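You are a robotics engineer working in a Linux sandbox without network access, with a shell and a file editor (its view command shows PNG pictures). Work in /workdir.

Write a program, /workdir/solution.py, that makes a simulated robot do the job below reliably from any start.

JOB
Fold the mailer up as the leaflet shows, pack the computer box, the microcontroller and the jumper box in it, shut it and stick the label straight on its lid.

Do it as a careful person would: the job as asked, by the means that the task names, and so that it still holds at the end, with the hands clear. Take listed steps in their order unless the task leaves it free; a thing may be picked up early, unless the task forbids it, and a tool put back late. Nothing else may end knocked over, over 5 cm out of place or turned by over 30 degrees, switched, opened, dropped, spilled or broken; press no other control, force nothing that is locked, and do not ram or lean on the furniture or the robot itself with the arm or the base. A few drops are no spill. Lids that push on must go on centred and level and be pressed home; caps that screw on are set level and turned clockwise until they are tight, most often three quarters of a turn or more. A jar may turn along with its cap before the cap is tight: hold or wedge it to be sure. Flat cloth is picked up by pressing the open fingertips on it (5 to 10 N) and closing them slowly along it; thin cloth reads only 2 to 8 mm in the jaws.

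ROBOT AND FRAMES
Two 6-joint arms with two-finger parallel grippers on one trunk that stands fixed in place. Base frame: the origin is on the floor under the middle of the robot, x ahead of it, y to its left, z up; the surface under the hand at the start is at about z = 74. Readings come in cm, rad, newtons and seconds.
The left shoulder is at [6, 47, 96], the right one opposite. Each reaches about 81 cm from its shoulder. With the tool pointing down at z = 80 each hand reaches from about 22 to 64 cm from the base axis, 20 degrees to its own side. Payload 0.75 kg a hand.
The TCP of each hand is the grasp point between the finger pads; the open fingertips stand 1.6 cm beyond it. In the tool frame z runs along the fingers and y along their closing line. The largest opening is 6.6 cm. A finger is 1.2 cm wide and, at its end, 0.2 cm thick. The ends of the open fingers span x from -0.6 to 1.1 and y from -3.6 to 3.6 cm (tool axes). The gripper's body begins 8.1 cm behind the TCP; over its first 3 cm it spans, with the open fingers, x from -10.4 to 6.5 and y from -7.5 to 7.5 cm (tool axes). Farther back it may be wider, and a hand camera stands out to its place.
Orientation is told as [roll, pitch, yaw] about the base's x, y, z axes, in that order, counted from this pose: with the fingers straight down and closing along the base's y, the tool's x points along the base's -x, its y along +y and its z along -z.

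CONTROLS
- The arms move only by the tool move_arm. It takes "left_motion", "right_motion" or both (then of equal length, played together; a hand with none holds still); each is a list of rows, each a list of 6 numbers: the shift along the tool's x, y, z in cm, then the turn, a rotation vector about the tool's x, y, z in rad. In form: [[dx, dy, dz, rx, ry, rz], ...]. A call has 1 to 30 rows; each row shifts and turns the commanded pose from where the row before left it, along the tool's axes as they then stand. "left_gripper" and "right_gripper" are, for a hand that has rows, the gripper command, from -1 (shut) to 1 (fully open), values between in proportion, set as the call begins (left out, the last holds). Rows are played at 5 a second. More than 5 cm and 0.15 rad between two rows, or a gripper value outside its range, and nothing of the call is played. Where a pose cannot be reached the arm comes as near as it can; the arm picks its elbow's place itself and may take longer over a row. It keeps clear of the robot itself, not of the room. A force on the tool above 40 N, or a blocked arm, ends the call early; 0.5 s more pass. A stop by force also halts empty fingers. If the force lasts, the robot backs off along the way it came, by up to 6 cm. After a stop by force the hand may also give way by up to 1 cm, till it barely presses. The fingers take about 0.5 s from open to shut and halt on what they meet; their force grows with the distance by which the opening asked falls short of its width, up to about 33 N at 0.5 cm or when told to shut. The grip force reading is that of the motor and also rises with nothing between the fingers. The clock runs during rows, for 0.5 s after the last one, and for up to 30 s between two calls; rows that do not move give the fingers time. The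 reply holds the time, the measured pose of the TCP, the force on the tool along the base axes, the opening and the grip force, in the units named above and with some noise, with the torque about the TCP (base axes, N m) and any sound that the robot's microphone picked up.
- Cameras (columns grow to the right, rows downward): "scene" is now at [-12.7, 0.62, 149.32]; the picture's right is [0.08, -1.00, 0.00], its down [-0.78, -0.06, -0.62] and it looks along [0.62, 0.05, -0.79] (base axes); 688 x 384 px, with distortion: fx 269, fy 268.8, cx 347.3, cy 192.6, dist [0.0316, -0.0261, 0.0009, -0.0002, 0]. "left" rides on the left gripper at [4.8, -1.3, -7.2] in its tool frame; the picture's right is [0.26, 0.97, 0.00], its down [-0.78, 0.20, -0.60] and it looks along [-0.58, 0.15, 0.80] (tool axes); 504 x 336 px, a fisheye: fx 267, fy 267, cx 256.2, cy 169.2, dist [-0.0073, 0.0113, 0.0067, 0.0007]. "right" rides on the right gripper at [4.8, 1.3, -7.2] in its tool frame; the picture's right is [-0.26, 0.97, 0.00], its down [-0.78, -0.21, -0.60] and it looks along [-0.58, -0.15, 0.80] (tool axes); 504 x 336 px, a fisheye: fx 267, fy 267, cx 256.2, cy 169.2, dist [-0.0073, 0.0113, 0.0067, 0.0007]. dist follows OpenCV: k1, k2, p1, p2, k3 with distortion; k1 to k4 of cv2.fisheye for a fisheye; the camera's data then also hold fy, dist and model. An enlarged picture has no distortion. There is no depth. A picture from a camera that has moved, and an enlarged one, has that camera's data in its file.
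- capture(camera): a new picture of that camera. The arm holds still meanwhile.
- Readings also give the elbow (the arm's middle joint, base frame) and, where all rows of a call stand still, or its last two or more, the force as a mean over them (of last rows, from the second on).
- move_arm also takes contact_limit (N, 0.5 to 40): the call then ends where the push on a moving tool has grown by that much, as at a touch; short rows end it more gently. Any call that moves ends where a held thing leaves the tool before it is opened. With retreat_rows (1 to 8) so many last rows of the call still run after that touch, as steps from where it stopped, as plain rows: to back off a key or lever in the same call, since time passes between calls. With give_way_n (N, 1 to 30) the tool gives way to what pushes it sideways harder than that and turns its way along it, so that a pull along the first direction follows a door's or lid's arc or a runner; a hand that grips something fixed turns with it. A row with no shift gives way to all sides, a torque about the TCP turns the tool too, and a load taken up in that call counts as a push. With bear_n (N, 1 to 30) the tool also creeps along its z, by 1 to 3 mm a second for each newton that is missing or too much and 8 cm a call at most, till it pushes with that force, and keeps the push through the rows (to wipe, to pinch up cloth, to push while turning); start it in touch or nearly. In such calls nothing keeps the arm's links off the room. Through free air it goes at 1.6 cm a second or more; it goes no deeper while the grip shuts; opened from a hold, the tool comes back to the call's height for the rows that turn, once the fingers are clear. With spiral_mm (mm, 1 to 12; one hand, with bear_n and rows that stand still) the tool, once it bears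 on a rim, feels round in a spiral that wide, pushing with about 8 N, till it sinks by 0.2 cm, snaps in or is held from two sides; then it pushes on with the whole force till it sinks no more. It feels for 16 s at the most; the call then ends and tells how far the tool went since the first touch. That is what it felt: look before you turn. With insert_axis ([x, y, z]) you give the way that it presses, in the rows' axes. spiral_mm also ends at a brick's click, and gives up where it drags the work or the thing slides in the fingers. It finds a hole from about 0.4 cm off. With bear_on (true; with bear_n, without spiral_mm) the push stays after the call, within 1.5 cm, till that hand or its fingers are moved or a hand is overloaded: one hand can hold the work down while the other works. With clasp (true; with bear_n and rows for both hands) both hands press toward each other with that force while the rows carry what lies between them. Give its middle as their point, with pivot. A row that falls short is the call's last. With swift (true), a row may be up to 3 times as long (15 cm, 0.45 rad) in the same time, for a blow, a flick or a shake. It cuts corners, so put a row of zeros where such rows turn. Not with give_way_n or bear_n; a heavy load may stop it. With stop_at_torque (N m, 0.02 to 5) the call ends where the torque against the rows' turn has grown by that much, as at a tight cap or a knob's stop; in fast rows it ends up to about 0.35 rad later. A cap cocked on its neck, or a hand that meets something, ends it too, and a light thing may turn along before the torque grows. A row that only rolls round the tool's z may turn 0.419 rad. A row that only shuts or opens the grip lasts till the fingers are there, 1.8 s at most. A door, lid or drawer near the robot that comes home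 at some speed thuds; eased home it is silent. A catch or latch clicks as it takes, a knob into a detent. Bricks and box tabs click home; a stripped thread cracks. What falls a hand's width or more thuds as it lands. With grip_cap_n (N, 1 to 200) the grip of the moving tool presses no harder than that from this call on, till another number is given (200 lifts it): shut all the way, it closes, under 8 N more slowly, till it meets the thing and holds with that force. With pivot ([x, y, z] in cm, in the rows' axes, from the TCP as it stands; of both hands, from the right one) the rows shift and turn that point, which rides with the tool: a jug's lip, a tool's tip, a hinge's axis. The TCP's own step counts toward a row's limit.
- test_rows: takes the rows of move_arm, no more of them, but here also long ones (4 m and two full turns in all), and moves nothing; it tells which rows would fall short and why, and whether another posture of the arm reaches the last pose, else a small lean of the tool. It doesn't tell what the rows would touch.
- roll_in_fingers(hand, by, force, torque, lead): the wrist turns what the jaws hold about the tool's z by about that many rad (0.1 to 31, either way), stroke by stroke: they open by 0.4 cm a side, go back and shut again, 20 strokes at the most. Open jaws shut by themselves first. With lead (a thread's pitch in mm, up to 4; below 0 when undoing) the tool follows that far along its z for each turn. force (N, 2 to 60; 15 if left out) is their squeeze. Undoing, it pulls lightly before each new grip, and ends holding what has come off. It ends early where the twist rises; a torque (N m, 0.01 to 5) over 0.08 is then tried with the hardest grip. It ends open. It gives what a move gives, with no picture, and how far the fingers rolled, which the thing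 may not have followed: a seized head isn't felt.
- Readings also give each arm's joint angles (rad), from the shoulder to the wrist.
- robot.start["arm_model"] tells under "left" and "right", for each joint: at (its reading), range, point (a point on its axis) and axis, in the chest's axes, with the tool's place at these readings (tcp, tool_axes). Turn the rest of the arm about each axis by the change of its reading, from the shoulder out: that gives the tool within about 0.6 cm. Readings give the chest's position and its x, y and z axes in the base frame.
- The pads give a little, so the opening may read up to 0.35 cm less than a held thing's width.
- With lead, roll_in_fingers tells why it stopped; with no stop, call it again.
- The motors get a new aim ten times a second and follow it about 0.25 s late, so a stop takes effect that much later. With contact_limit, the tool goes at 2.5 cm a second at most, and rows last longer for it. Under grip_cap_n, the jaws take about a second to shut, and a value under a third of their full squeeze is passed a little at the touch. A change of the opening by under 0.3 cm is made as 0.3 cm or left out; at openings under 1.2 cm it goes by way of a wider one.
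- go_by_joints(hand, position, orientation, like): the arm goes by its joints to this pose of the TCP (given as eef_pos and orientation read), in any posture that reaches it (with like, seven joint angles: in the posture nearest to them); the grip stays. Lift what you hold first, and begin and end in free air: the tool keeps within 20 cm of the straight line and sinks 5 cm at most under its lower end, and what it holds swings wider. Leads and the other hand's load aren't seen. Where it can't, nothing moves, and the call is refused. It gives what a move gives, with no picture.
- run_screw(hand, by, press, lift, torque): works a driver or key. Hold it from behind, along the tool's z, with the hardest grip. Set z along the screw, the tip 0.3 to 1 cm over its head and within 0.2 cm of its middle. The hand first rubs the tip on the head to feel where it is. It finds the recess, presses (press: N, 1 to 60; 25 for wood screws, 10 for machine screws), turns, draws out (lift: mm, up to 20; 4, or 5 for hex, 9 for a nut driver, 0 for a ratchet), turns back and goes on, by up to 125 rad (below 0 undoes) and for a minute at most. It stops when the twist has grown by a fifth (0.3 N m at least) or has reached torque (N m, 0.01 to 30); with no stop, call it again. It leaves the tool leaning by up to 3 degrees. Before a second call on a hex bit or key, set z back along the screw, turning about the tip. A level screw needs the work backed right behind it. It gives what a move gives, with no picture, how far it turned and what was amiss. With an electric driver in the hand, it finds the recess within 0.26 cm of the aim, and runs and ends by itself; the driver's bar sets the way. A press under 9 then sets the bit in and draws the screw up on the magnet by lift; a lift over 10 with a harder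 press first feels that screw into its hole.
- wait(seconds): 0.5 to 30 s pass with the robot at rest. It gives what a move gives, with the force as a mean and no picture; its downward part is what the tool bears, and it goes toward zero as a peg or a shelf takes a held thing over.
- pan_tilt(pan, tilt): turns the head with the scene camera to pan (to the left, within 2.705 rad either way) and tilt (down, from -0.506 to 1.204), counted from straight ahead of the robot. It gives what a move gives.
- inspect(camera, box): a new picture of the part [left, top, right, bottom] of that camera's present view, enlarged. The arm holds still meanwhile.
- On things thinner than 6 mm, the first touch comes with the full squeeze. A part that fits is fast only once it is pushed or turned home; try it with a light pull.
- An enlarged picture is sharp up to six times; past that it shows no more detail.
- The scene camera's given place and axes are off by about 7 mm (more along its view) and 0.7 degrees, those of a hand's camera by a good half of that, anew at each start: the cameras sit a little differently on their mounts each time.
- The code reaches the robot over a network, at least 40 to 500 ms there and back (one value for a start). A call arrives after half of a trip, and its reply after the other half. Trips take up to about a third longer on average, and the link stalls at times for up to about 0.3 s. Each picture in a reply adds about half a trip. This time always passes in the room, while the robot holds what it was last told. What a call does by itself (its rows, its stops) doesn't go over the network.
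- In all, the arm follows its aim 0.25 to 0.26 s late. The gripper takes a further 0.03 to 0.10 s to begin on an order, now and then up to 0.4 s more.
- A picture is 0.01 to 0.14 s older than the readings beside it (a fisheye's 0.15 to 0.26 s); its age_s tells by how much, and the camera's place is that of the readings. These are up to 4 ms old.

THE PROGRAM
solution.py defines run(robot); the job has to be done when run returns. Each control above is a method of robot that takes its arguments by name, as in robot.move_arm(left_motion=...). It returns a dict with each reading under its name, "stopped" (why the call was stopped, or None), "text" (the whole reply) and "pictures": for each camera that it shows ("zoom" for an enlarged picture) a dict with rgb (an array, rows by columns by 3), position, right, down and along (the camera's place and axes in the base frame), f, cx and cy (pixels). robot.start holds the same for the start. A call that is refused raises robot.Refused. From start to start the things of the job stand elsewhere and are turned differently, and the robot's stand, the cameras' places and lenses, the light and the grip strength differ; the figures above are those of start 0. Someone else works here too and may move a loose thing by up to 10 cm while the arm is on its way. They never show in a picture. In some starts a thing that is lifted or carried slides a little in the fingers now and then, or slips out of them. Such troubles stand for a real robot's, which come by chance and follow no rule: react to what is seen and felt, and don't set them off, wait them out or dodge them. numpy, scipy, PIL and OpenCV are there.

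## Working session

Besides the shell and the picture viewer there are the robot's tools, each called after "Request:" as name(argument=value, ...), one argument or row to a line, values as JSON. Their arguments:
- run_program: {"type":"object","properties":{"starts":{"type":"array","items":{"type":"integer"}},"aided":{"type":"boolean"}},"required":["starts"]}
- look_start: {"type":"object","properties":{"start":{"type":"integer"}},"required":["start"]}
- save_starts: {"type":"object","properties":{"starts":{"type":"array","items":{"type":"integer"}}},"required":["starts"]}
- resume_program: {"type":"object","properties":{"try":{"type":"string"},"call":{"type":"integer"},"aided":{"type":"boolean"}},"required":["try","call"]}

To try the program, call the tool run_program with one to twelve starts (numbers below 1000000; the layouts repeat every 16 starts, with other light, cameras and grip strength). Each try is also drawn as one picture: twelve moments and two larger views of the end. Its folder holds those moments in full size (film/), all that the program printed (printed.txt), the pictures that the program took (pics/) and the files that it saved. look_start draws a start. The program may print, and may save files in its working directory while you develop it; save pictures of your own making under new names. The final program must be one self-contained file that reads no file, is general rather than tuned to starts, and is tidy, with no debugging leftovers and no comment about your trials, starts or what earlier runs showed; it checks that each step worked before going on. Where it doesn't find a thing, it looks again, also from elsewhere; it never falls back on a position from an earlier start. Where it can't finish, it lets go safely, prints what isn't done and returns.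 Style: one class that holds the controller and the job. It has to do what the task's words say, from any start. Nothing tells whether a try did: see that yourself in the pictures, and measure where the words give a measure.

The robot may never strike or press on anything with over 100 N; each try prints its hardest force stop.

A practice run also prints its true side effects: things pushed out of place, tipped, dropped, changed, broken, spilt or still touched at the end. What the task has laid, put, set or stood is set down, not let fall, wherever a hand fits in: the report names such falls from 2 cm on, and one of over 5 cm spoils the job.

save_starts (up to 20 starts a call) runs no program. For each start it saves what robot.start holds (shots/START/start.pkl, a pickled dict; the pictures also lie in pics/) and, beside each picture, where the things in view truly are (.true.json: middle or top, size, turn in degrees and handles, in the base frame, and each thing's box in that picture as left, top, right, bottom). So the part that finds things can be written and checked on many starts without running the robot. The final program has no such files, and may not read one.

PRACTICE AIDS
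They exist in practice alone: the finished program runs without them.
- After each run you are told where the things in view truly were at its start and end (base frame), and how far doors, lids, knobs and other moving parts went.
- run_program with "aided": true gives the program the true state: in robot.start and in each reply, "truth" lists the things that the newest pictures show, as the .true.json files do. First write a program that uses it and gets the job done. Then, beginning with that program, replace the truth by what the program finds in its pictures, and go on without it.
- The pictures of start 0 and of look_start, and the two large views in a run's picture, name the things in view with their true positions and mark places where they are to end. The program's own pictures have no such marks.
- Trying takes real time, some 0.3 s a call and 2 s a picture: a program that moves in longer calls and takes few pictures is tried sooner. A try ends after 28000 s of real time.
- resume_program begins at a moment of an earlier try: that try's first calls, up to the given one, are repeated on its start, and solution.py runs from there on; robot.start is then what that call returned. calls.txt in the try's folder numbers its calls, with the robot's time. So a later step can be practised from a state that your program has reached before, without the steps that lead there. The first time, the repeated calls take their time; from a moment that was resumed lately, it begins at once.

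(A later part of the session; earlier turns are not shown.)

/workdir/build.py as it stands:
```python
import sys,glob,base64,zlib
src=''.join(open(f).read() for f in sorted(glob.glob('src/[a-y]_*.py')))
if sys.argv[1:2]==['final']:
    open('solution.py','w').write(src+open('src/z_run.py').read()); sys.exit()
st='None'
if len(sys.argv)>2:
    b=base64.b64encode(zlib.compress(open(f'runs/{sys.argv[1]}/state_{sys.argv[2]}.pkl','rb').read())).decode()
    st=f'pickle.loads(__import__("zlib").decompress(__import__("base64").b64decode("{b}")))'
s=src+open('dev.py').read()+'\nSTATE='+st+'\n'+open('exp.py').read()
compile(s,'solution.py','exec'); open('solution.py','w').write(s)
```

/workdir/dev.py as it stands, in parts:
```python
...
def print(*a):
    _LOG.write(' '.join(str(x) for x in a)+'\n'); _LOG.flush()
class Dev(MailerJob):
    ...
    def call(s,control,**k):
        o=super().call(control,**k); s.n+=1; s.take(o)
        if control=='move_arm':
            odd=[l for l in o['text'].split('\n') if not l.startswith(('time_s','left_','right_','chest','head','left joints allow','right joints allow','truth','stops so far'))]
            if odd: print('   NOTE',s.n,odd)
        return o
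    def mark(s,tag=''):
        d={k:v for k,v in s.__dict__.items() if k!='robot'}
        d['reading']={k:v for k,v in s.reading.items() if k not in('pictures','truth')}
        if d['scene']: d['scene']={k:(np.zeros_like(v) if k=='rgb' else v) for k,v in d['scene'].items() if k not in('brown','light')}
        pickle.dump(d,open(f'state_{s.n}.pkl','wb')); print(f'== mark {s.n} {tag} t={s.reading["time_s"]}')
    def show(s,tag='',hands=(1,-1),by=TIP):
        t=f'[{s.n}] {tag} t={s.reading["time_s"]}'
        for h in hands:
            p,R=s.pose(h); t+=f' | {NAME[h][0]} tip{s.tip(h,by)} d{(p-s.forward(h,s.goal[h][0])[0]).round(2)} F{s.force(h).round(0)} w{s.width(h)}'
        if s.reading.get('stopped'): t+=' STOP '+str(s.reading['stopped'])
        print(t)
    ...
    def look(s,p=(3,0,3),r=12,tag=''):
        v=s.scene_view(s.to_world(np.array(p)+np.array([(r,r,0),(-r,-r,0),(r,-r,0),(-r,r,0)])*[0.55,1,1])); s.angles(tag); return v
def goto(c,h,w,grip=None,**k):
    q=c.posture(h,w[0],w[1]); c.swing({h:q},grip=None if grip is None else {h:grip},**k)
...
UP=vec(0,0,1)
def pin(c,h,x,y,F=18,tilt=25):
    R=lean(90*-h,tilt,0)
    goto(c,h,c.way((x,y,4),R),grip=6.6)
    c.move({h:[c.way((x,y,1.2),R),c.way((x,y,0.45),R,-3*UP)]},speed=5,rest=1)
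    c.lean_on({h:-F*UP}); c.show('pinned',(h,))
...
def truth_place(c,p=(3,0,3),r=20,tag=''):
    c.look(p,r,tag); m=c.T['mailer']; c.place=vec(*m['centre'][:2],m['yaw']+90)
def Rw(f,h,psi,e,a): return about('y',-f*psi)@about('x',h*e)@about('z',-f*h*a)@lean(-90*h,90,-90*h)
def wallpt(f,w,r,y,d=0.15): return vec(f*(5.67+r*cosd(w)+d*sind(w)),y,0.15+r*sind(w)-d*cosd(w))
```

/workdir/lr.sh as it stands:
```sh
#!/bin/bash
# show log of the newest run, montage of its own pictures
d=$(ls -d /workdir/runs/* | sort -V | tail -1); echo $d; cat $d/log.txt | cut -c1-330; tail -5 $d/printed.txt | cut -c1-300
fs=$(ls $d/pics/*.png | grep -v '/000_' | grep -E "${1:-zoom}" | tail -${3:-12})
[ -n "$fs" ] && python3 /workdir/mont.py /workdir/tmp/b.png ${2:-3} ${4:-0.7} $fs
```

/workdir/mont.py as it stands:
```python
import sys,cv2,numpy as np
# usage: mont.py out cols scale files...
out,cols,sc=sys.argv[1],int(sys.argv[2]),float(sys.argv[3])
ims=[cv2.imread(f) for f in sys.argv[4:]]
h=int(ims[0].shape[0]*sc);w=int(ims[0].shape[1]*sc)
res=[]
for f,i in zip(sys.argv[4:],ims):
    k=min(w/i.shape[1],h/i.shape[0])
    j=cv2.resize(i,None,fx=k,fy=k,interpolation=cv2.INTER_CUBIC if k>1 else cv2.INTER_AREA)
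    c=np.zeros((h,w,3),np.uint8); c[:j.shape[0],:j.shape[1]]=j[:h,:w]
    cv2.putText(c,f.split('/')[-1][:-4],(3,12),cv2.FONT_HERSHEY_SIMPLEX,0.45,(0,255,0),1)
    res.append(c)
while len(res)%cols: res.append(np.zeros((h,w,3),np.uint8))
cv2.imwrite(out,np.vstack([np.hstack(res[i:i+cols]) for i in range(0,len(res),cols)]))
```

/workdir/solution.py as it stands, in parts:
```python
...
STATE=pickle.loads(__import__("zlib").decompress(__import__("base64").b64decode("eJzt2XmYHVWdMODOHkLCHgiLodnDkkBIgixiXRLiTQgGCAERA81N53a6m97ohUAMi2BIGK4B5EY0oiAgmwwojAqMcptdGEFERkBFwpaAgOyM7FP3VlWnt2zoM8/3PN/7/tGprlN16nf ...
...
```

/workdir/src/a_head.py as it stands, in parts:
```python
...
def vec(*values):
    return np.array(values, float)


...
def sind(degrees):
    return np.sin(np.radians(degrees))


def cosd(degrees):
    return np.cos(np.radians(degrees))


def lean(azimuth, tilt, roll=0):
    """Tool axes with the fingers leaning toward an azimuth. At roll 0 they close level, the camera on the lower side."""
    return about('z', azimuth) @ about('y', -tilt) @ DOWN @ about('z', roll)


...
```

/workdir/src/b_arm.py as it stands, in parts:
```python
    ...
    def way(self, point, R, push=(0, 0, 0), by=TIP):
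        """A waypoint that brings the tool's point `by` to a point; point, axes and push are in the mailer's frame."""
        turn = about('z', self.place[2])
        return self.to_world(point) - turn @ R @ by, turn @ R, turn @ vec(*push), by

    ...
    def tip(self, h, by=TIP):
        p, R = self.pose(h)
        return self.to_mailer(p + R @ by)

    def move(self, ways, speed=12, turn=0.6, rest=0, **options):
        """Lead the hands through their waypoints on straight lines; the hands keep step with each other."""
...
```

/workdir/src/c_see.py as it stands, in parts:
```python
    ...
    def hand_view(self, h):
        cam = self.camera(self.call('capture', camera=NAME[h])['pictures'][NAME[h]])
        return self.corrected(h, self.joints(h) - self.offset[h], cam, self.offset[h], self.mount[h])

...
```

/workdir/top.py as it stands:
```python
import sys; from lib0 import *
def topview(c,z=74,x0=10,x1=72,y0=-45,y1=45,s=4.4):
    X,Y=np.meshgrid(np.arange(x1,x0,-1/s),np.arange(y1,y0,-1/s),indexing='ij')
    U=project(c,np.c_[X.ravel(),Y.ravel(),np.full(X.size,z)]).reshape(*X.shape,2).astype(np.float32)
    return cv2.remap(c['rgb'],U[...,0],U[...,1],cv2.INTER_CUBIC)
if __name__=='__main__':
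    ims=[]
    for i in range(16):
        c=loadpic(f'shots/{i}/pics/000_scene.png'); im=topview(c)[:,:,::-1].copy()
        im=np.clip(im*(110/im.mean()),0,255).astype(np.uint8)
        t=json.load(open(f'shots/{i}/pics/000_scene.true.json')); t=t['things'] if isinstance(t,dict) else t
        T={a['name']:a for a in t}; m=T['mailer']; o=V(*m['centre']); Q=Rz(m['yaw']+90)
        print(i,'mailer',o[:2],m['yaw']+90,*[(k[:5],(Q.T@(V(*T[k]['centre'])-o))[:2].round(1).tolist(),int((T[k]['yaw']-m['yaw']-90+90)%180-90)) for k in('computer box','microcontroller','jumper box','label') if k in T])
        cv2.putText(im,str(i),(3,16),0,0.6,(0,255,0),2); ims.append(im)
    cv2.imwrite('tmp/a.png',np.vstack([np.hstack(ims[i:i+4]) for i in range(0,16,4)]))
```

```bash
cd /workdir && ./lr.sh zoom 4 20 0.55
```

```text
/workdir/runs/030_start3
[26] pinned t=28.5 | r tip[  0.09 -14.05   0.72] d[-0.09 -0.01 -0.08] F[-3. -2. 15.] w6.6
   [27]  mailer [34.6, -0.1, 74.2] -4.0 0 {}
   [31] prised mailer [34.8, -0.1, 74.2] -5.0 0 {'Rwall top': 0.9, 'Rback ear': 1.2, 'Rfront ear': 1.2}
== mark 31  t=36.9
[33] jam t=41.7 | l tip[9.79 7.73 0.41] d[-1.02 -1.08  0.07] F[-4.  3.  2.] w6.6
   [34]  mailer [34.8, -0.1, 74.2] -5.0 0 {'Rwall top': 0.9, 'Rback ear': 1.2, 'Rfront ear': 1.2}
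[35] w60 t=44.8 | l tip[7.14 7.46 5.06] d[-1.26 -1.16  0.65] F[ 3. -2. -2.] w6.6
   [36]  mailer [34.8, -0.1, 74.2] -5.0 0 {'Rwall top': 0.9, 'Rback ear': 1.2, 'Rfront ear': 1.2}
[37] w90 t=47.1 | l tip[4.47 7.68 5.46] d[-1.39 -0.9   0.31] F[ 2. -1. -3.] w6.6
   [38]  mailer [34.8, -0.1, 74.2] -5.0 0 {'Rwall top': 0.9, 'Rback ear': 1.2, 'Rfront ear': 1.2}
[39] w115 t=48.9 | l tip[2.41 8.   4.89] d[-1.25 -0.59  0.17] F[1. 0. 1.] w6.6
   [40]  mailer [34.8, -0.1, 74.2] -5.0 0 {'Rwall top': 0.9, 'Rback ear': 1.2, 'Rfront ear': 1.2}
[41] w138 t=50.6 | l tip[0.65 8.38 2.77] d[-1.34 -0.24 -0.77] F[ 4. -2. -3.] w6.6
   [42]  mailer [34.8, -0.1, 74.2] -5.0 0 {'Rwall top': 0.9, 'Rback ear': 1.2, 'Rfront ear': 1.2}
   [44]  mailer [34.8, -0.1, 74.2] -5.0 0 {'Rwall top': 0.9, 'Rback ear': 1.2, 'Rfront ear': 1.1}
   [47] done mailer [34.8, -0.1, 74.2] -5.0 0 {'Rwall top': 0.9, 'Rback ear': 1.2, 'Rfront ear': 1.1}
== mark 47  t=65.9
   [52] prised mailer [34.8, -0.1, 74.2] -4.0 0 {'Lfront ear': 10.7, 'Rwall top': 0.9, 'Rback ear': 1.2, 'Rfront ear': 1.1}
== mark 52  t=76.0
   NOTE 54 ['stopped in row 11 (left hand): the force on the tool passed its limit at 40 N (the readings are from after the stop); the commanded pose is now the measured one']
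[54] jam t=80.6 | l tip[-10.91  10.79   0.19] d[0. 0. 0.] F[ 1. -1. -1.] w6.6 STOP stopped in row 11 (left hand): the force on the tool passed its limit at 40 N (the readings are from after the stop); the commanded pose is now the measured one
   [55]  mailer [35.6, -0.7, 74.2] -5.0 0 {'Lfront ear': 10.1, 'Rwall top': 0.9, 'Rback ear': 1.1, 'Rfront ear': 1.1}
[56] w60 t=84.1 | l tip[-7.84  8.56  5.54] d[ 0.39 -0.19  1.16] F[-1.  1. -4.] w6.6
   [57]  mailer [35.8, -1.1, 74.2] -5.0 0 {'Lfront ear': 13.1, 'Rwall top': 0.9, 'Rback ear': 1.1, 'Rfront ear': 1.1}
[58] w90 t=86.2 | l tip[-4.94  8.67  6.33] d[ 0.8  -0.09  1.22] F[ 4. -1. -4.] w6.6
   [59]  mailer [35.8, -1.1, 74.2] -5.0 0 {'Lfront ear': 13.1, 'Rwall top': 0.9, 'Rback ear': 1.1, 'Rfront ear': 1.1}
[60] w115 t=87.8 | l tip[-2.62  9.24  5.45] d[1.06 0.45 0.71] F[-2.  2.  2.] w6.6
   [61]  mailer [35.8, -1.1, 74.2] -5.0 0 {'Lfront ear': 13.1, 'Rwall top': 0.9, 'Rback ear': 1.1, 'Rfront ear': 1.1}
[62] w138 t=89.5 | l tip[-1.25  9.3   4.01] d[0.81 0.51 0.41] F[-4.  2.  3.] w6.6
   [63]  mailer [35.8, -1.1, 74.2] -5.0 0 {'Lfront ear': 13.1, 'Rwall top': 0.9, 'Rback ear': 1.1, 'Rfront ear': 1.1}
   [65]  mailer [35.8, -1.1, 74.1] -5.0 0 {'Lfront ear': 13.1, 'Rwall top': 0.9, 'Rback ear': 1.1, 'Rfront ear': 1.1}
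   [68] done mailer [35.8, -1.1, 74.2] -5.0 0 {'Lfront ear': 13.1, 'Rwall top': 0.9, 'Rback ear': 1.1, 'Rfront ear': 1.1}
== mark 68  t=104.3
```

View /workdir/tmp/b.png

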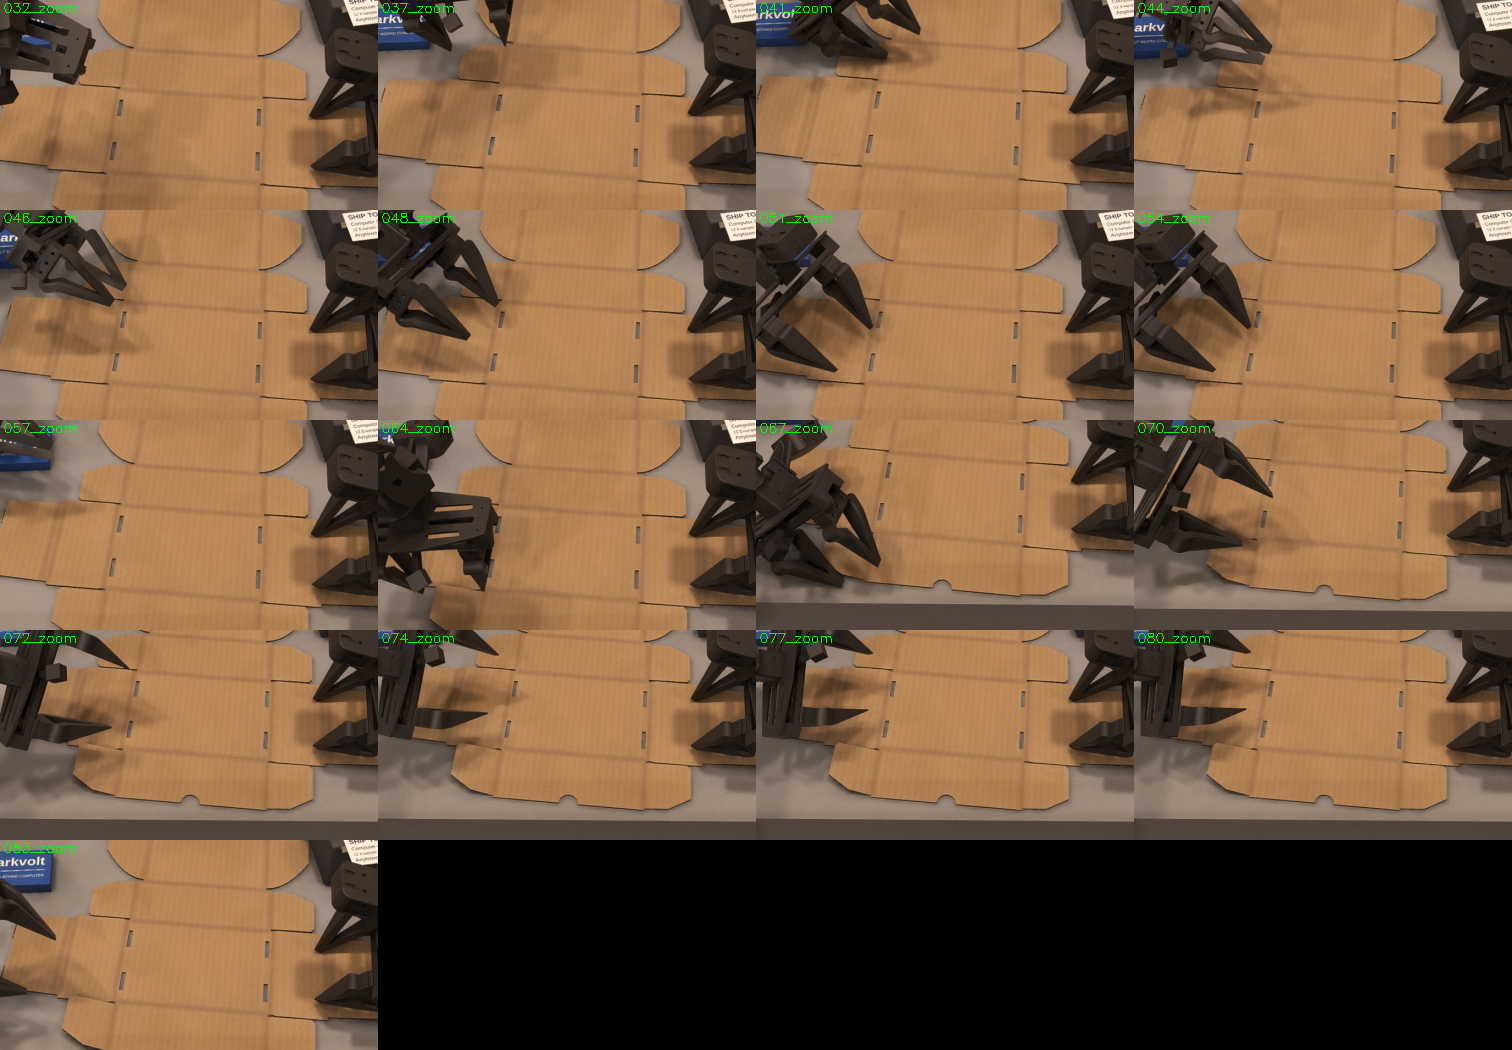

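```bash
cd /workdir && cat > exp.py <<'E'
def run(robot):
    c=Dev(robot,STATE); h=1
    pin(c,-h,0,-14*h,tilt=40); truth_place(c); c.mark()
    by=vec(0.35,3.45*h,1.5); R=lean(-90*h,14,-90*h); f=1
    goto(c,h,c.way((f*8.3,15.5*h,3),R,by=by),grip=6.6); c.show('above',(h,),by)
    n=vec(0,h,0); E=vec(8.3,13.65*h,0); L=5.15; F=6
    c.move({h:[c.way(E+0.9*n+0.5*UP,R,by=by),c.way(E+0.9*n,R,(0,0,-4),by)]},speed=5,rest=1); c.show('land',(h,),by); c.hand_view(h)
    z=c.tip(h,by)[2]
    W=lambda d,a,F=0,Fz=0: c.way(E-L*n+(L+d)*(cosd(a)*n+sind(a)*UP)+z*UP,R,-F*(cosd(a)*n+sind(a)*UP)-Fz*UP,by)
    for f in (6,4,2,0):
        c.move({h:[W(0,0,F,f)]},speed=4); c.show(f'fz{f}',(h,),by)
    c.hand_view(h)
    for a in (4,8,16,28,40):
        c.move({h:[W(0,a,F)]},speed=4); c.show(f'a{a}',(h,),by)
        if a in (8,28): c.hand_view(h)
    c.look()
E
python3 build.py 024_start3 23
```

```text
(no output)
```

Request:
resume_program(
  try="024_start3",
  call=23,
  aided=true,
)

```text
start 3: the program ran to its end; ended at 40 s after 20 calls; force stops 0; side effects: parcel left back ear is still touched; parcel right side is still touched; picture: runs/031_start3/film.png
truly, at the start (base frame, cm): mailer middle [34.5, -0.3, 74.1], turned -94.0 degrees; computer box middle [49.2, 21.6, 74.8], turned -86.0 degrees; mailer inside top [34.9, -0.3, 74.3], turned -94.0 degrees; microcontroller middle [29.3, -25.9, 74.8], turned 1.0 degrees; jumper box middle [62.8, 24.2, 74.8], turned -38.0 degrees; label middle [47.9, -23.3, 81.6], turned -80.0 degrees; mailer left wall top middle [35.7, 15.2, 74.1], turned to 0.0 degrees (shut 90.0, open 0.0); mailer left outer wall middle [35.4, 11.7, 74.1], turned to -0.0 degrees (shut 90.0, open 0.0); mailer left inner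 wall middle [35.9, 18.6, 74.1], turned to 0.0 degrees (shut 90.0, open 0.0); mailer left back ear middle [44.0, 10.0, 74.1], turned to 0.0 degrees (shut 90.0, open 0.0); mailer left front ear middle [26.7, 11.4, 74.1], turned to -0.0 degrees (shut 90.0, open 0.0); mailer right inner wall middle [33.1, -19.1, 74.1], turned to 0.0 degrees (shut 90.0, open 0.0); mailer right wall top middle [33.4, -15.7, 74.1], turned to 0.0 degrees (shut 90.0, open 0.0); mailer right outer wall middle [33.6, -12.2, 74.1], turned to -0.0 degrees (shut 90.0, open 0.0); mailer left lid wing middle [52.7, 8.4, 74.1], turned to 0.0 degrees (shut 90.0, open 0.0); mailer back wall middle [43.3, -0.9, 74.1], turned to -0.0 degrees (shut 90.0, open 0.0)
truly, at the end (base frame, cm): mailer middle [34.7, -0.1, 74.2], turned -94.0 degrees; computer box middle [49.2, 21.6, 74.8], turned -86.0 degrees; mailer inside top [35.1, -0.1, 74.3], turned -94.0 degrees; microcontroller middle [29.3, -25.9, 74.8], turned 1.0 degrees; jumper box middle [62.8, 24.2, 74.8], turned -38.0 degrees; label middle [47.9, -23.3, 81.6], turned -80.0 degrees; mailer right wall top middle [33.5, -15.5, 74.1], turned to 0.8 degrees (shut 90.0, open 0.0); mailer right outer wall middle [33.8, -12.0, 74.1], turned to -0.1 degrees (shut 90.0, open 0.0); mailer left back ear middle [44.2, 9.8, 75.5], turned to 31.6 degrees (shut 90.0, open 0.0); mailer right inner wall middle [33.2, -18.9, 74.2], turned to -0.0 degrees (shut 90.0, open 0.0); mailer left outer wall middle [35.7, 11.9, 74.2], turned to 0.0 degrees (shut 90.0, open 0.0); mailer right front ear middle [25.2, -10.4, 74.2], turned to -0.0 degrees (shut 90.0, open 0.0); mailer right back ear middle [42.5, -11.7, 74.2], turned to 0.0 degrees (shut 90.0, open 0.0);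 mailer left wall top middle [35.9, 15.4, 74.2], turned to -0.0 degrees (shut 90.0, open 0.0); mailer left lid wing middle [52.9, 8.6, 74.2], turned to 0.0 degrees (shut 90.0, open 0.0); mailer back wall middle [43.5, -0.8, 74.1], turned to 0.0 degrees (shut 90.0, open 0.0)
truly, parts that move: mailer left wall top turns from 90 (shut) to 0 (open) degrees: 0 at the start, 0 to 0 on the way, -0 at the end; mailer left outer wall turns from 90 (shut) to 0 (open) degrees: -0 at the start, -0 to -0 on the way, 0 at the end; mailer left inner wall turns from 90 (shut) to 0 (open) degrees: 0 at the start, 0 to 0 on the way, -0 at the end; mailer left back ear turns from 90 (shut) to 0 (open) degrees: 0 at the start, 0 to 31.6 on the way, 31.6 at the end; mailer left front ear turns from 90 (shut) to 0 (open) degrees: -0 at the start, -0 to -0 on the way, -0 at the end; mailer right inner wall turns from 90 (shut) to 0 (open) degrees: 0 at the start, 0 to 0 on the way, -0 at the end; mailer right wall top turns from 90 (shut) to 0 (open) degrees: 0 at the start, 0 to 0.8 on the way, 0.8 at the end; mailer right outer wall turns from 90 (shut) to 0 (open) degrees: -0 at the start, -0.1 to -0 on the way, -0.1 at the end
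```

```bash
cd /workdir && ./lr.sh left 2 4 1.2
```

```text
/workdir/runs/031_start3
[26] pinned t=28.5 | r tip[  0.1  -13.94   0.79] d[0.01 0.06 0.04] F[-2.  0. 14.] w6.56
   [27]  mailer [34.7, 0.0, 74.2] -4.0 0 {}
== mark 27  t=28.5
[28] above t=30.4 | l tip[ 8.43 15.74  3.04] d[0.14 0.22 0.04] F[-5.  3.  2.] w6.6
[29] land t=31.9 | l tip[ 8.09 14.57  0.04] d[-0.21  0.03  0.03] F[-9.  9. 13.] w6.6
[31] fz6 t=33.0 | l tip[ 8.09 14.54  0.07] d[-0.08  0.86 -0.03] F[-11.  17.  17.] w6.6
[32] fz4 t=33.8 | l tip[ 8.09 14.44  0.01] d[-0.09  0.76 -0.1 ] F[-6. 13. 13.] w6.6
[33] fz2 t=34.5 | l tip[ 7.94 13.51  0.04] d[-0.39 -0.15 -0.04] F[-4.  8.  4.] w6.6
[34] fz0 t=35.3 | l tip[ 7.93 13.49  0.04] d[-0.4  -0.16 -0.04] F[-3.  9.  2.] w6.6
[36] a4 t=36.1 | l tip[ 8.   13.55  0.24] d[-0.32 -0.09 -0.19] F[ 2.  4. -3.] w6.6
[37] a8 t=36.9 | l tip[ 8.06 13.48  0.72] d[-0.28 -0.12 -0.06] F[ 2.  4. -4.] w6.6
[39] a16 t=37.8 | l tip[ 8.01 13.36  1.17] d[-0.32 -0.09 -0.31] F[-0.  5. -3.] w6.6
[40] a28 t=38.7 | l tip[ 8.08 13.12  2.1 ] d[-0.23  0.07 -0.39] F[ 0.  4. -3.] w6.6
[42] a40 t=39.8 | l tip[ 8.08 12.77  2.77] d[-0.2   0.31 -0.62] F[ 0.  6. -2.] w6.6
   [43]  mailer [34.7, -0.1, 74.2] -4.0 0 {'Lback ear': 31.6, 'Rwall top': 0.8}
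```

View /workdir/tmp/b.png

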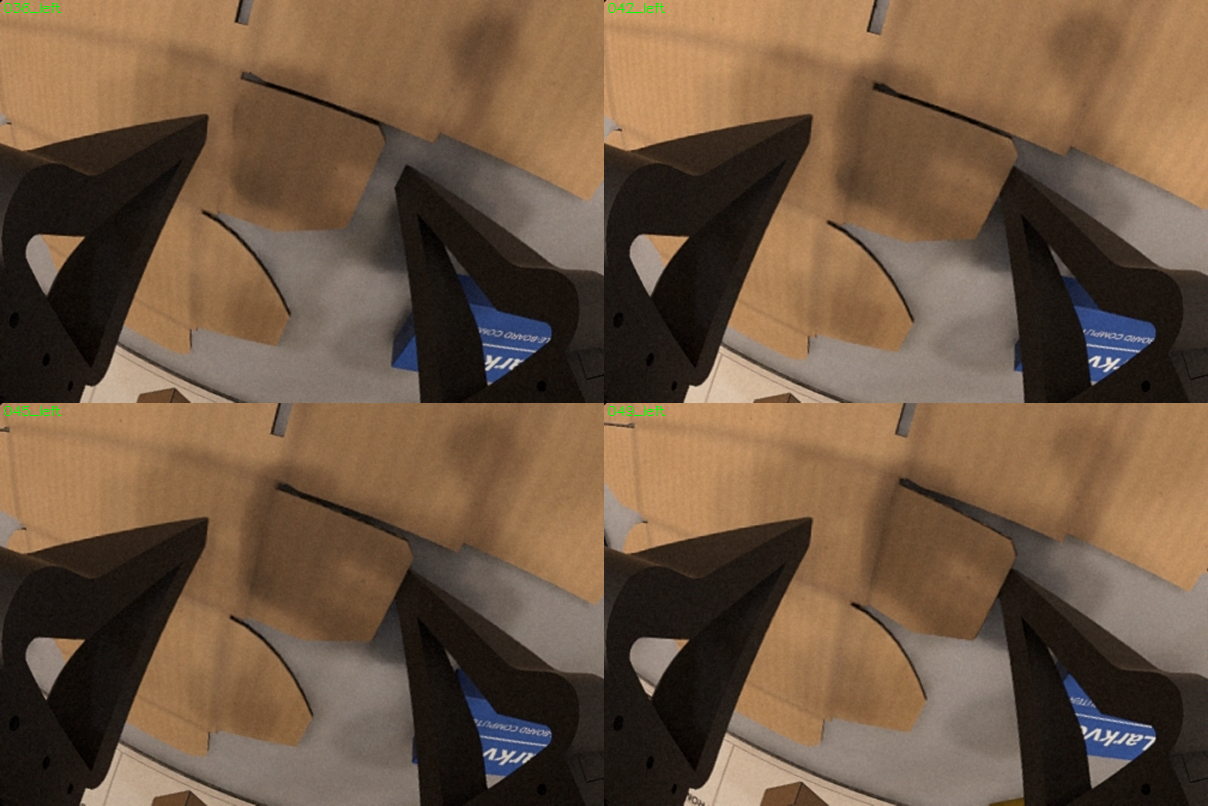

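```bash
cd /workdir && cat >> dev.py <<'E'
def prise2(c,h,x,edge,L,top=58,F=5.5):
    n=vec(0,h,0); E=vec(x,edge*h,0); by=vec(0.35,3.45*h,1.5); R=lean(-90*h,14,-90*h)
    c.move({h:[c.way(E+0.8*n+0.5*UP,R,by=by),c.way(E+0.8*n,R,(0,0,-3),by)]},speed=5,rest=1)
    z=c.tip(h,by)[2]; c.show('land',(h,),by)
    W=lambda d,a,F=0,Fz=0: c.way(E-L*n+(L+d)*(cosd(a)*n+sind(a)*UP)+z*UP,R,-F*(cosd(a)*n+sind(a)*UP)-Fz*UP,by)
    c.move({h:[W(0,0,F,f) for f in (4,3,2.5,2,1.5,1,1)]},speed=4); c.show('edge',(h,),by)
    c.move({h:[W(0,t,F) for t in (0,3,7,12,18,25,33,41,50,top,top)]},speed=5); c.show('top',(h,),by)
    c.move({h:[W(0,top),W(2,top)]},speed=10)
    return z
E
cat > exp.py <<'E'
def raise_wall(c,f,h,z):
    by=vec(0.35,3.45*h,1.5)
    K={1:[(0,0,42,0),(60,25,15,15),(90,50,0,30),(115,70,-15,30),(140,90,-25,30)],-1:[(0,0,45,-13),(60,35,30,15),(90,55,15,35),(140,65,0,42)]}[f]
    K=np.array(K,float); RR=lambda w: Rw(f,h,*[np.interp(w,K[:,0],K[:,i]) for i in (1,2,3)])
    W=lambda y,zz,F=0: c.way((f*10.5,y*h,z+zz),RR(0),(0,-F*h,0),by)
    c.move({h:[W(15.2,3.5)]},speed=12)
    c.move({h:[W(14.6,0.7),W(12,0.7),W(10.2,0.7)]},speed=5,rest=1); c.show('in',(h,),by); c.look((3*f,0,2),20)
    c.move({h:[W(9.0,0.45),W(9.0,0.45,3)]},speed=5,rest=1); c.show('jam',(h,),by); c.look((3*f,0,2),20)
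    def A(w,back=False):
        F=np.interp(w,[0,20,60,140],[0.5,2,3,6])*(not back); G=np.interp(w,[70,110],[3,1])*(not back)
        return c.way(wallpt(f,w,4.9,8.8*h)+z*UP,RR(w),F*vec(-f*sind(w),0,cosd(w))-vec(0,G*h,0),by)
    for ws in ((10,20,30,40,50,60),(70,80,90),(100,115),(127,138)):
        c.move({h:[A(w) for w in ws]},speed=4,rest=1); c.show(f'w{ws[-1]}',(h,),by); c.look((3*f,0,4),20)
    c.call('wait',seconds=10); c.look((3*f,0,4),20)
    c.move({h:[A(w,True) for w in (125,110,95,80,65)]},speed=6)
    c.move({h:[c.way(wallpt(f,65,5,16*h)+2*UP,RR(65),by=by)]},speed=10); truth_place(c,tag='done')
def run(robot):
    c=Dev(robot,STATE); h=1
    for f in (1,-1):
        by=vec(0.35,3.45*h,1.5)
        if f<0: c.move({h:[c.way((0,20*h,10),lean(-90*h,30,-90*h),by=by)]})
        goto(c,h,c.way((f*8.3,15.2*h,3),lean(-90*h,14,-90*h),by=by),grip=6.6)
        z=prise2(c,h,f*8.3,13.65,5.15); truth_place(c,tag='prised'); c.mark()
        raise_wall(c,f,h,z); c.mark()
E
python3 build.py 031_start3 27
```

```text
(no output)
```

Request:
resume_program(
  try="031_start3",
  call=27,
  aided=true,
)

```text
start 3: the program ran to its end; ended at 108 s after 49 calls; force stops 0; side effects: parcel right side is still touched; parcel right roll is still touched; picture: runs/032_start3/film.png
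truly, at the start (base frame, cm): mailer middle [34.5, -0.3, 74.1], turned -94.0 degrees; computer box middle [49.2, 21.6, 74.8], turned -86.0 degrees; mailer inside top [34.9, -0.3, 74.3], turned -94.0 degrees; microcontroller middle [29.3, -25.9, 74.8], turned 1.0 degrees; jumper box middle [62.8, 24.2, 74.8], turned -38.0 degrees; label middle [47.9, -23.3, 81.6], turned -80.0 degrees; mailer left wall top middle [35.7, 15.2, 74.1], turned to 0.0 degrees (shut 90.0, open 0.0); mailer left outer wall middle [35.4, 11.7, 74.1], turned to -0.0 degrees (shut 90.0, open 0.0); mailer left inner wall middle [35.9, 18.6, 74.1], turned to 0.0 degrees (shut 90.0, open 0.0); mailer left back ear middle [44.0, 10.0, 74.1], turned to 0.0 degrees (shut 90.0, open 0.0); mailer left front ear middle [26.7, 11.4, 74.1], turned to -0.0 degrees (shut 90.0, open 0.0); mailer right inner wall middle [33.1, -19.1, 74.1], turned to 0.0 degrees (shut 90.0, open 0.0); mailer right wall top middle [33.4, -15.7, 74.1], turned to 0.0 degrees (shut 90.0, open 0.0); mailer right outer wall middle [33.6, -12.2, 74.1], turned to -0.0 degrees (shut 90.0, open 0.0); mailer left lid wing middle [52.7, 8.4, 74.1], turned to 0.0 degrees (shut 90.0, open 0.0); mailer back wall middle [43.3, -0.9, 74.1], turned to -0.0 degrees (shut 90.0, open 0.0)
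truly, at the end (base frame, cm): mailer middle [36.2, 0.0, 74.2], turned -99.0 degrees; computer box middle [49.2, 21.6, 74.8], turned -86.0 degrees; mailer inside top [36.6, 0.0, 74.3], turned -99.0 degrees; microcontroller middle [29.3, -25.9, 74.8], turned 1.0 degrees; jumper box middle [62.8, 24.2, 74.8], turned -38.0 degrees; label middle [47.9, -23.3, 81.6], turned -80.0 degrees; mailer right wall top middle [33.7, -15.2, 74.1], turned to 0.4 degrees (shut 90.0, open 0.0); mailer right outer wall middle [34.2, -11.8, 74.1], turned to 0.0 degrees (shut 90.0, open 0.0); mailer right inner wall middle [33.1, -18.6, 74.2], turned to 0.3 degrees (shut 90.0, open 0.0); mailer left front ear middle [29.4, 12.1, 75.2], turned to 23.3 degrees (shut 90.0, open 0.0); mailer right front ear middle [25.9, -9.4, 74.3], turned to 1.3 degrees (shut 90.0, open 0.0); mailer right back ear middle [43.0, -12.2, 74.2], turned to 1.2 degrees (shut 90.0, open 0.0); mailer left wall top middle [38.7, 15.3, 74.2], turned to 0.1 degrees (shut 90.0, open 0.0); mailer left outer wall middle [38.1, 11.9, 74.2], turned to -0.3 degrees (shut 90.0, open 0.0); mailer left inner wall middle [39.2, 18.7, 74.2], turned to 0.3 degrees (shut 90.0, open 0.0); mailer front wall middle [27.5, 1.5, 74.2], turned to 1.0 degrees (shut 90.0, open 0.0)
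truly, parts that move: mailer left wall top turns from 90 (shut) to 0 (open) degrees: 0 at the start, -1.3 to 5.6 on the way, 0.1 at the end; mailer left outer wall turns from 90 (shut) to 0 (open) degrees: -0 at the start, -1.7 to -0 on the way, -0.3 at the end; mailer left inner wall turns from 90 (shut) to 0 (open) degrees: 0 at the start, -1.3 to 5.8 on the way, 0.3 at the end; mailer left back ear turns from 90 (shut) to 0 (open) degrees: 0 at the start, 0 to 6.7 on the way, 6 at the end; mailer left front ear turns from 90 (shut) to 0 (open) degrees: -0 at the start, -0.1 to 50.3 on the way, 23.3 at the end; mailer right inner wall turns from 90 (shut) to 0 (open) degrees: 0 at the start, 0 to 0.3 on the way, 0.3 at the end; mailer right wall top turns from 90 (shut) to 0 (open) degrees: 0 at the start, 0 to 8 on the way, 0.4 at the end; mailer right outer wall turns from 90 (shut) to 0 (open) degrees: -0 at the start, -0.1 to 6.9 on the way, 0 at the end
```

```bash
cd /workdir && ./lr.sh zoom 4 20 0.5
```

```text
/workdir/runs/032_start3
[29] land t=32.0 | l tip[ 8.16 14.38  0.07] d[-0.14 -0.07  0.06] F[-7.  7. 10.] w6.6
[30] edge t=34.2 | l tip[ 7.99 13.52 -0.04] d[-0.32 -0.13 -0.14] F[-5. 10.  4.] w6.6
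[31] top t=37.0 | l tip[ 7.59 10.82  3.72] d[-0.76 -0.38 -0.74] F[-5.  6.  2.] w6.6
   [33] prised mailer [34.8, -0.1, 74.2] -5.0 0 {'Lback ear': 6.7, 'Rwall top': 0.8, 'Rback ear': 0.9, 'Rfront ear': 0.8}
== mark 33  t=38.1
[35] in t=42.3 | l tip[10.24 10.27  0.67] d[-0.24  0.08 -0.1 ] F[-5.  2.  2.] w6.6
   [36]  mailer [34.8, -0.1, 74.2] -5.0 0 {'Lback ear': 5.7, 'Rwall top': 0.8, 'Rback ear': 0.9, 'Rfront ear': 0.8}
[37] jam t=43.7 | l tip[9.69 8.26 0.52] d[-0.88 -0.69 -0.01] F[-3.  2.  2.] w6.6
   [38]  mailer [34.8, -0.1, 74.2] -5.0 0 {'Lback ear': 5.7, 'Rwall top': 0.8, 'Rback ear': 0.9, 'Rfront ear': 0.8}
[39] w60 t=46.8 | l tip[7.1  7.73 4.54] d[-1.2  -0.91  0.16] F[ 0. -1.  1.] w6.6
   [40]  mailer [34.8, -0.1, 74.2] -5.0 0 {'Lback ear': 5.7, 'Rwall top': 0.8, 'Rback ear': 0.9, 'Rfront ear': 0.8}
[41] w90 t=48.9 | l tip[4.45 8.   5.02] d[-1.35 -0.61 -0.08] F[ 0.  1. -3.] w6.6
   [42]  mailer [34.8, -0.1, 74.2] -5.0 0 {'Lback ear': 5.7, 'Rwall top': 0.8, 'Rback ear': 0.9, 'Rfront ear': 0.8}
[43] w115 t=50.7 | l tip[2.34 8.14 4.64] d[-1.34 -0.46 -0.06] F[1. 0. 1.] w6.6
   [44]  mailer [34.8, -0.1, 74.2] -5.0 0 {'Lback ear': 5.7, 'Rwall top': 0.8, 'Rback ear': 0.9, 'Rfront ear': 0.8}
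[45] w138 t=52.4 | l tip[0.71 8.41 2.87] d[-1.35 -0.2  -0.67] F[ 3. -1. -3.] w6.6
   [46]  mailer [34.8, -0.1, 74.2] -5.0 0 {'Lback ear': 5.7, 'Rwall top': 0.8, 'Rback ear': 0.9, 'Rfront ear': 0.8}
   [48]  mailer [34.8, -0.1, 74.2] -5.0 0 {'Lback ear': 5.7, 'Rwall top': 0.8, 'Rback ear': 0.9, 'Rfront ear': 0.8}
   [51] done mailer [34.8, -0.1, 74.2] -5.0 0 {'Lback ear': 5.7, 'Rwall top': 0.8, 'Rback ear': 0.9, 'Rfront ear': 0.8}
== mark 51  t=67.6
[54] land t=72.9 | l tip[-8.58 14.62  0.03] d[-0.25  0.17  0.02] F[-3.  6. 10.] w6.6
[55] edge t=75.1 | l tip[-8.58 13.84  0.06] d[-0.27  0.19 -0.02] F[-3. 12.  6.] w6.6
[56] top t=77.9 | l tip[-8.62 11.98  4.05] d[-0.22  0.72 -0.41] F[-4. 11.  6.] w6.6
   [58] prised mailer [34.8, -0.1, 74.2] -5.0 0 {'Lfront ear': 22.6, 'Rwall top': 0.8, 'Rback ear': 0.9, 'Rfront ear': 0.8}
== mark 58  t=79.0
[60] in t=83.0 | l tip[-10.65  10.31   0.68] d[-0.11  0.12 -0.05] F[-3.  3.  2.] w6.6
   [61]  mailer [34.8, -0.1, 74.2] -5.0 0 {'Lfront ear': 34.5, 'Rwall top': 0.8, 'Rback ear': 0.8, 'Rfront ear': 0.8}
[62] jam t=84.5 | l tip[-10.79   9.     0.52] d[-0.26  0.02  0.04] F[-2.  5.  2.] w6.6
   [63]  mailer [34.8, -0.1, 74.4] -5.0 2 {'Lfront ear': 35.8, 'Rwall top': 0.8, 'Router': 1.5, 'Rback ear': 1.5, 'Rfront ear': 1.4, 'front': 0.7}
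[64] w60 t=87.5 | l tip[-8.21  8.67  4.65] d[ 0.03 -0.12  0.31] F[ 1. -1. -5.] w6.6
   [65]  mailer [34.8, -0.4, 76.8] -5.0 13 {'Louter': -1.7, 'Lfront ear': 24.9, 'Rwall top': 6.8, 'Router': 6.2, 'Rback ear': 4.1, 'Rfront ear': 3.8, 'front': 1.9}
[66] w90 t=89.6 | l tip[-5.47  8.81  5.3 ] d[0.34 0.01 0.22] F[ 2. -0. -5.] w6.6
   [67]  mailer [34.8, -0.4, 77.3] -5.0 15 {'Lwall top': -1.3, 'Louter': -0.7, 'Linner': -1.3, 'Lback ear': 6.0, 'Lfront ear': 25.7, 'Rwall top': 8.0, 'Router': 6.9, 'Rback ear': 4.4, 'Rfront ear': 4.1}
[68] w115 t=91.2 | l tip[-3.29  9.44  4.43] d[ 0.5   0.63 -0.27] F[-5.  3.  2.] w6.6
   [69]  mailer [36.1, -0.2, 76.9] -9.0 13 {'Lwall top': -1.3, 'Linner': -1.3, 'Lback ear': 6.0, 'Lfront ear': 33.0, 'Rwall top': 7.2, 'Router': 5.5, 'Rback ear': 3.3, 'Rfront ear': 3.0}
[70] w138 t=92.9 | l tip[-3.15  9.61  2.28] d[-0.88  0.77 -1.32] F[-12.  10.   3.] w6.6
   [71]  mailer [36.1, 0.0, 75.7] -9.0 8 {'Lwall top': -1.3, 'Linner': -1.3, 'Lback ear': 6.0, 'Lfront ear': 44.2, 'Rwall top': 3.9, 'Router': 4.0, 'Rback ear': 3.0, 'Rfront ear': 2.6}
   [73]  mailer [36.2, 0.0, 75.7] -9.0 8 {'Lwall top': -1.3, 'Linner': -1.3, 'Lback ear': 6.0, 'Lfront ear': 45.1, 'Rwall top': 3.9, 'Router': 4.0, 'Rback ear': 3.3, 'Rfront ear': 2.6}
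   [76] done mailer [36.2, 0.0, 74.2] -9.0 0 {'Lfront ear': 23.3, 'Rback ear': 1.2, 'Rfront ear': 1.3, 'front': 1.0}
== mark 76  t=107.6
```

View /workdir/tmp/b.png

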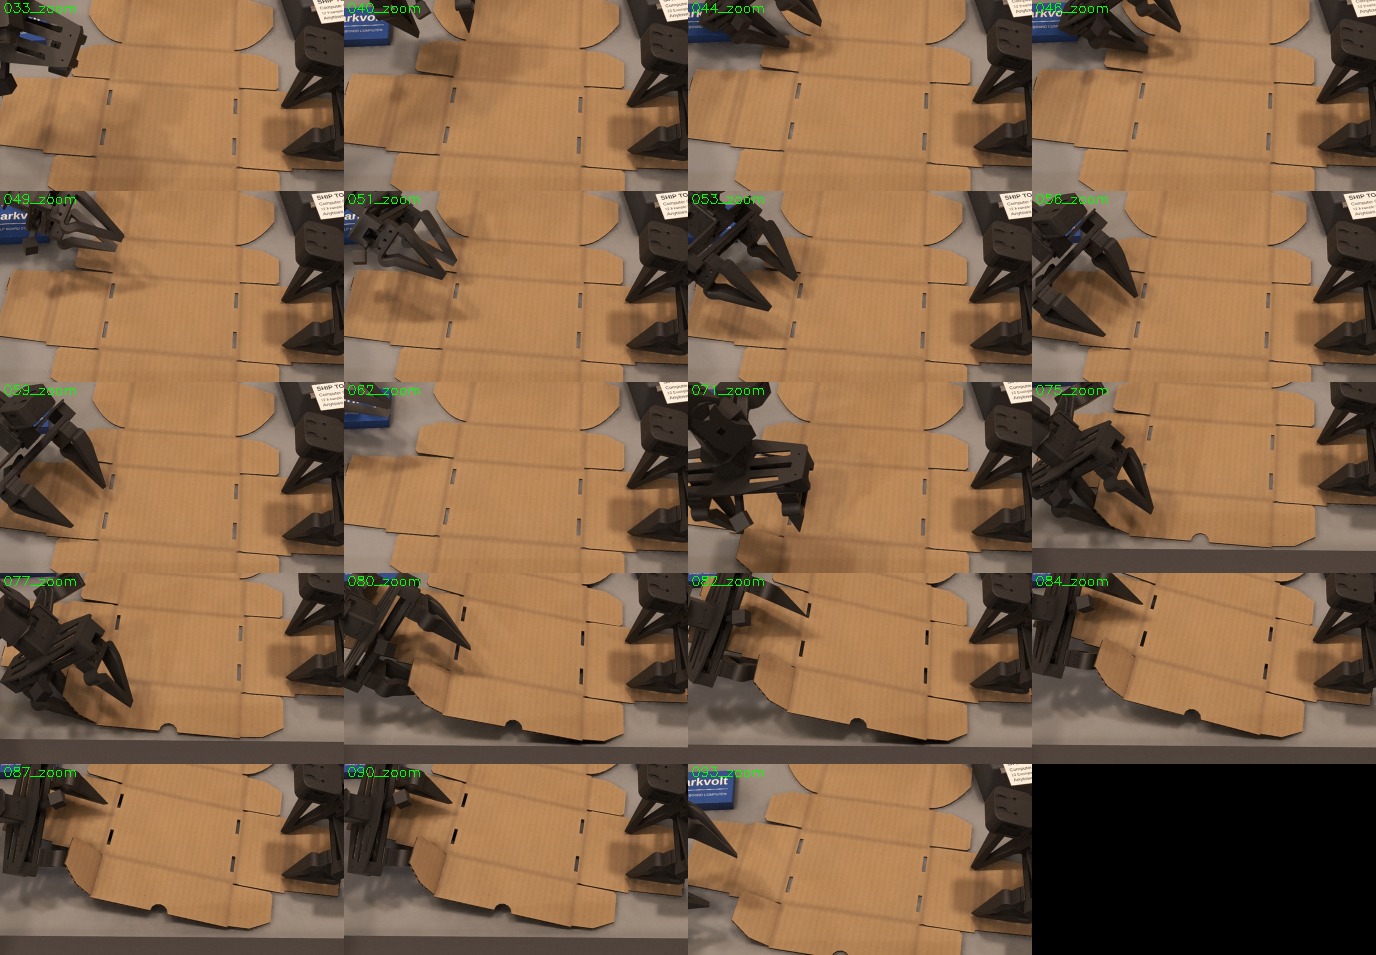

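```bash
cd /workdir && python3 top.py; python3 - <<'E'
import json
t=json.load(open('shots/0/pics/000_scene.true.json')); t=t['things'] if isinstance(t,dict) else t
print([a['name'] for a in t])
E
```

```text
0 mailer [29.5 -3.5] -7.0 ('compu', [12.5, 21.2], -61) ('micro', [1.7, -27.1], -10) ('jumpe', [26.8, 23.7], 69) ('label', [14.3, -21.1], -82)
1 mailer [34.2 -3.4] -18.0 ('compu', [11.2, 18.2], -64) ('micro', [15.3, -27.0], -9) ('jumpe', [19.9, 24.5], 26) ('label', [23.0, -23.5], -71)
2 mailer [32.1  2.5] 8.0 ('compu', [15.8, 22.4], 89) ('micro', [-12.0, -21.9], 25) ('jumpe', [27.1, 25.6], -30) ('label', [7.2, -21.3], -90)
3 mailer [34.5 -0.3] -4.0 ('compu', [13.1, 22.9], -82) ('micro', [-3.4, -25.9], 5) ('jumpe', [26.5, 26.4], -34) ('label', [15.0, -22.0], -76)
4 mailer [28.7  8.8] -12.0 ('compu', [12.5, 19.8], -84) ('micro', [11.4, -18.5], -14) ('jumpe', [23.7, 24.9], 37) ('label', [19.2, -22.9], -71)
5 mailer [27.   8.5] -9.0 ('compu', [16.0, 19.7], 79) ('micro', [9.0, -25.3], -49) ('jumpe', [26.8, 18.3], -32) ('label', [18.7, -24.3], -80)
6 mailer [35.8  6.2] -12.0 ('compu', [9.1, 18.8], -80) ('micro', [6.4, -25.1], -41) ('jumpe', [18.6, 23.0], -84) ('label', [17.9, -25.2], -72)
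7 mailer [30.6  3.9] 12.0 ('compu', [16.8, 19.5], -88) ('micro', [-3.2, -25.7], -11) ('jumpe', [28.3, 16.1], 30) ('label', [4.7, -22.1], 73)
8 mailer [32.7 -8.4] 8.0 ('compu', [18.1, 19.8], -85) ('micro', [-10.3, -19.7], 83) ('jumpe', [32.8, 26.5], 78) ('label', [5.7, -19.9], 87)
9 mailer [32.7  7.8] -9.0 ('compu', [16.7, 20.6], -22) ('micro', [12.2, -17.8], 1) ('jumpe', [28.8, 28.0], 1) ('label', [18.6, -23.3], -76)
10 mailer [27.   6.2] -20.0 ('compu', [21.9, 35.4], -59) ('micro', [10.0, -23.7], -2) ('jumpe', [28.8, 12.9], -30) ('label', [23.8, -16.5], -65)
11 mailer [28.1 12.4] -15.0 ('compu', [12.8, 17.7], -68) ('micro', [13.2, -23.6], -5) ('jumpe', [23.4, 22.7], -89) ('label', [22.6, -25.7], -69)
12 mailer [ 30.  -12.3] 2.0 ('compu', [14.8, 22.4], 78) ('micro', [1.7, -24.0], -6) ('jumpe', [28.1, 19.6], 3) ('label', [12.8, -21.5], -89)
13 mailer [34.6 10.3] -22.0 ('compu', [10.2, 20.7], -70) ('micro', [12.6, -20.6], 39) ('jumpe', [16.1, 29.5], -45) ('label', [23.2, -20.0], -68)
14 mailer [29.9 13.1] 4.0 ('compu', [14.6, 18.2], -88) ('micro', [-6.5, -27.4], -28) ('jumpe', [30.8, 21.0], -50) ('label', [9.6, -25.0], 86)
15 mailer [33.6 -1.4] 11.0 ('compu', [18.0, 19.2], -90) ('micro', [1.5, -25.8], -27) ('jumpe', [29.8, 19.5], 24) ('label', [8.4, -23.0], 88)
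['mailer', 'computer box', 'mailer inside', 'microcontroller', 'jumper box', 'label', 'mailer left outer wall', 'mailer left wall top', 'mailer left inner wall', 'mailer left back ear', 'mailer left front ear', 'mailer back wall', 'mailer left lid wing', 'mailer front wall', 'mailer right outer wall', 'mailer lid']
```

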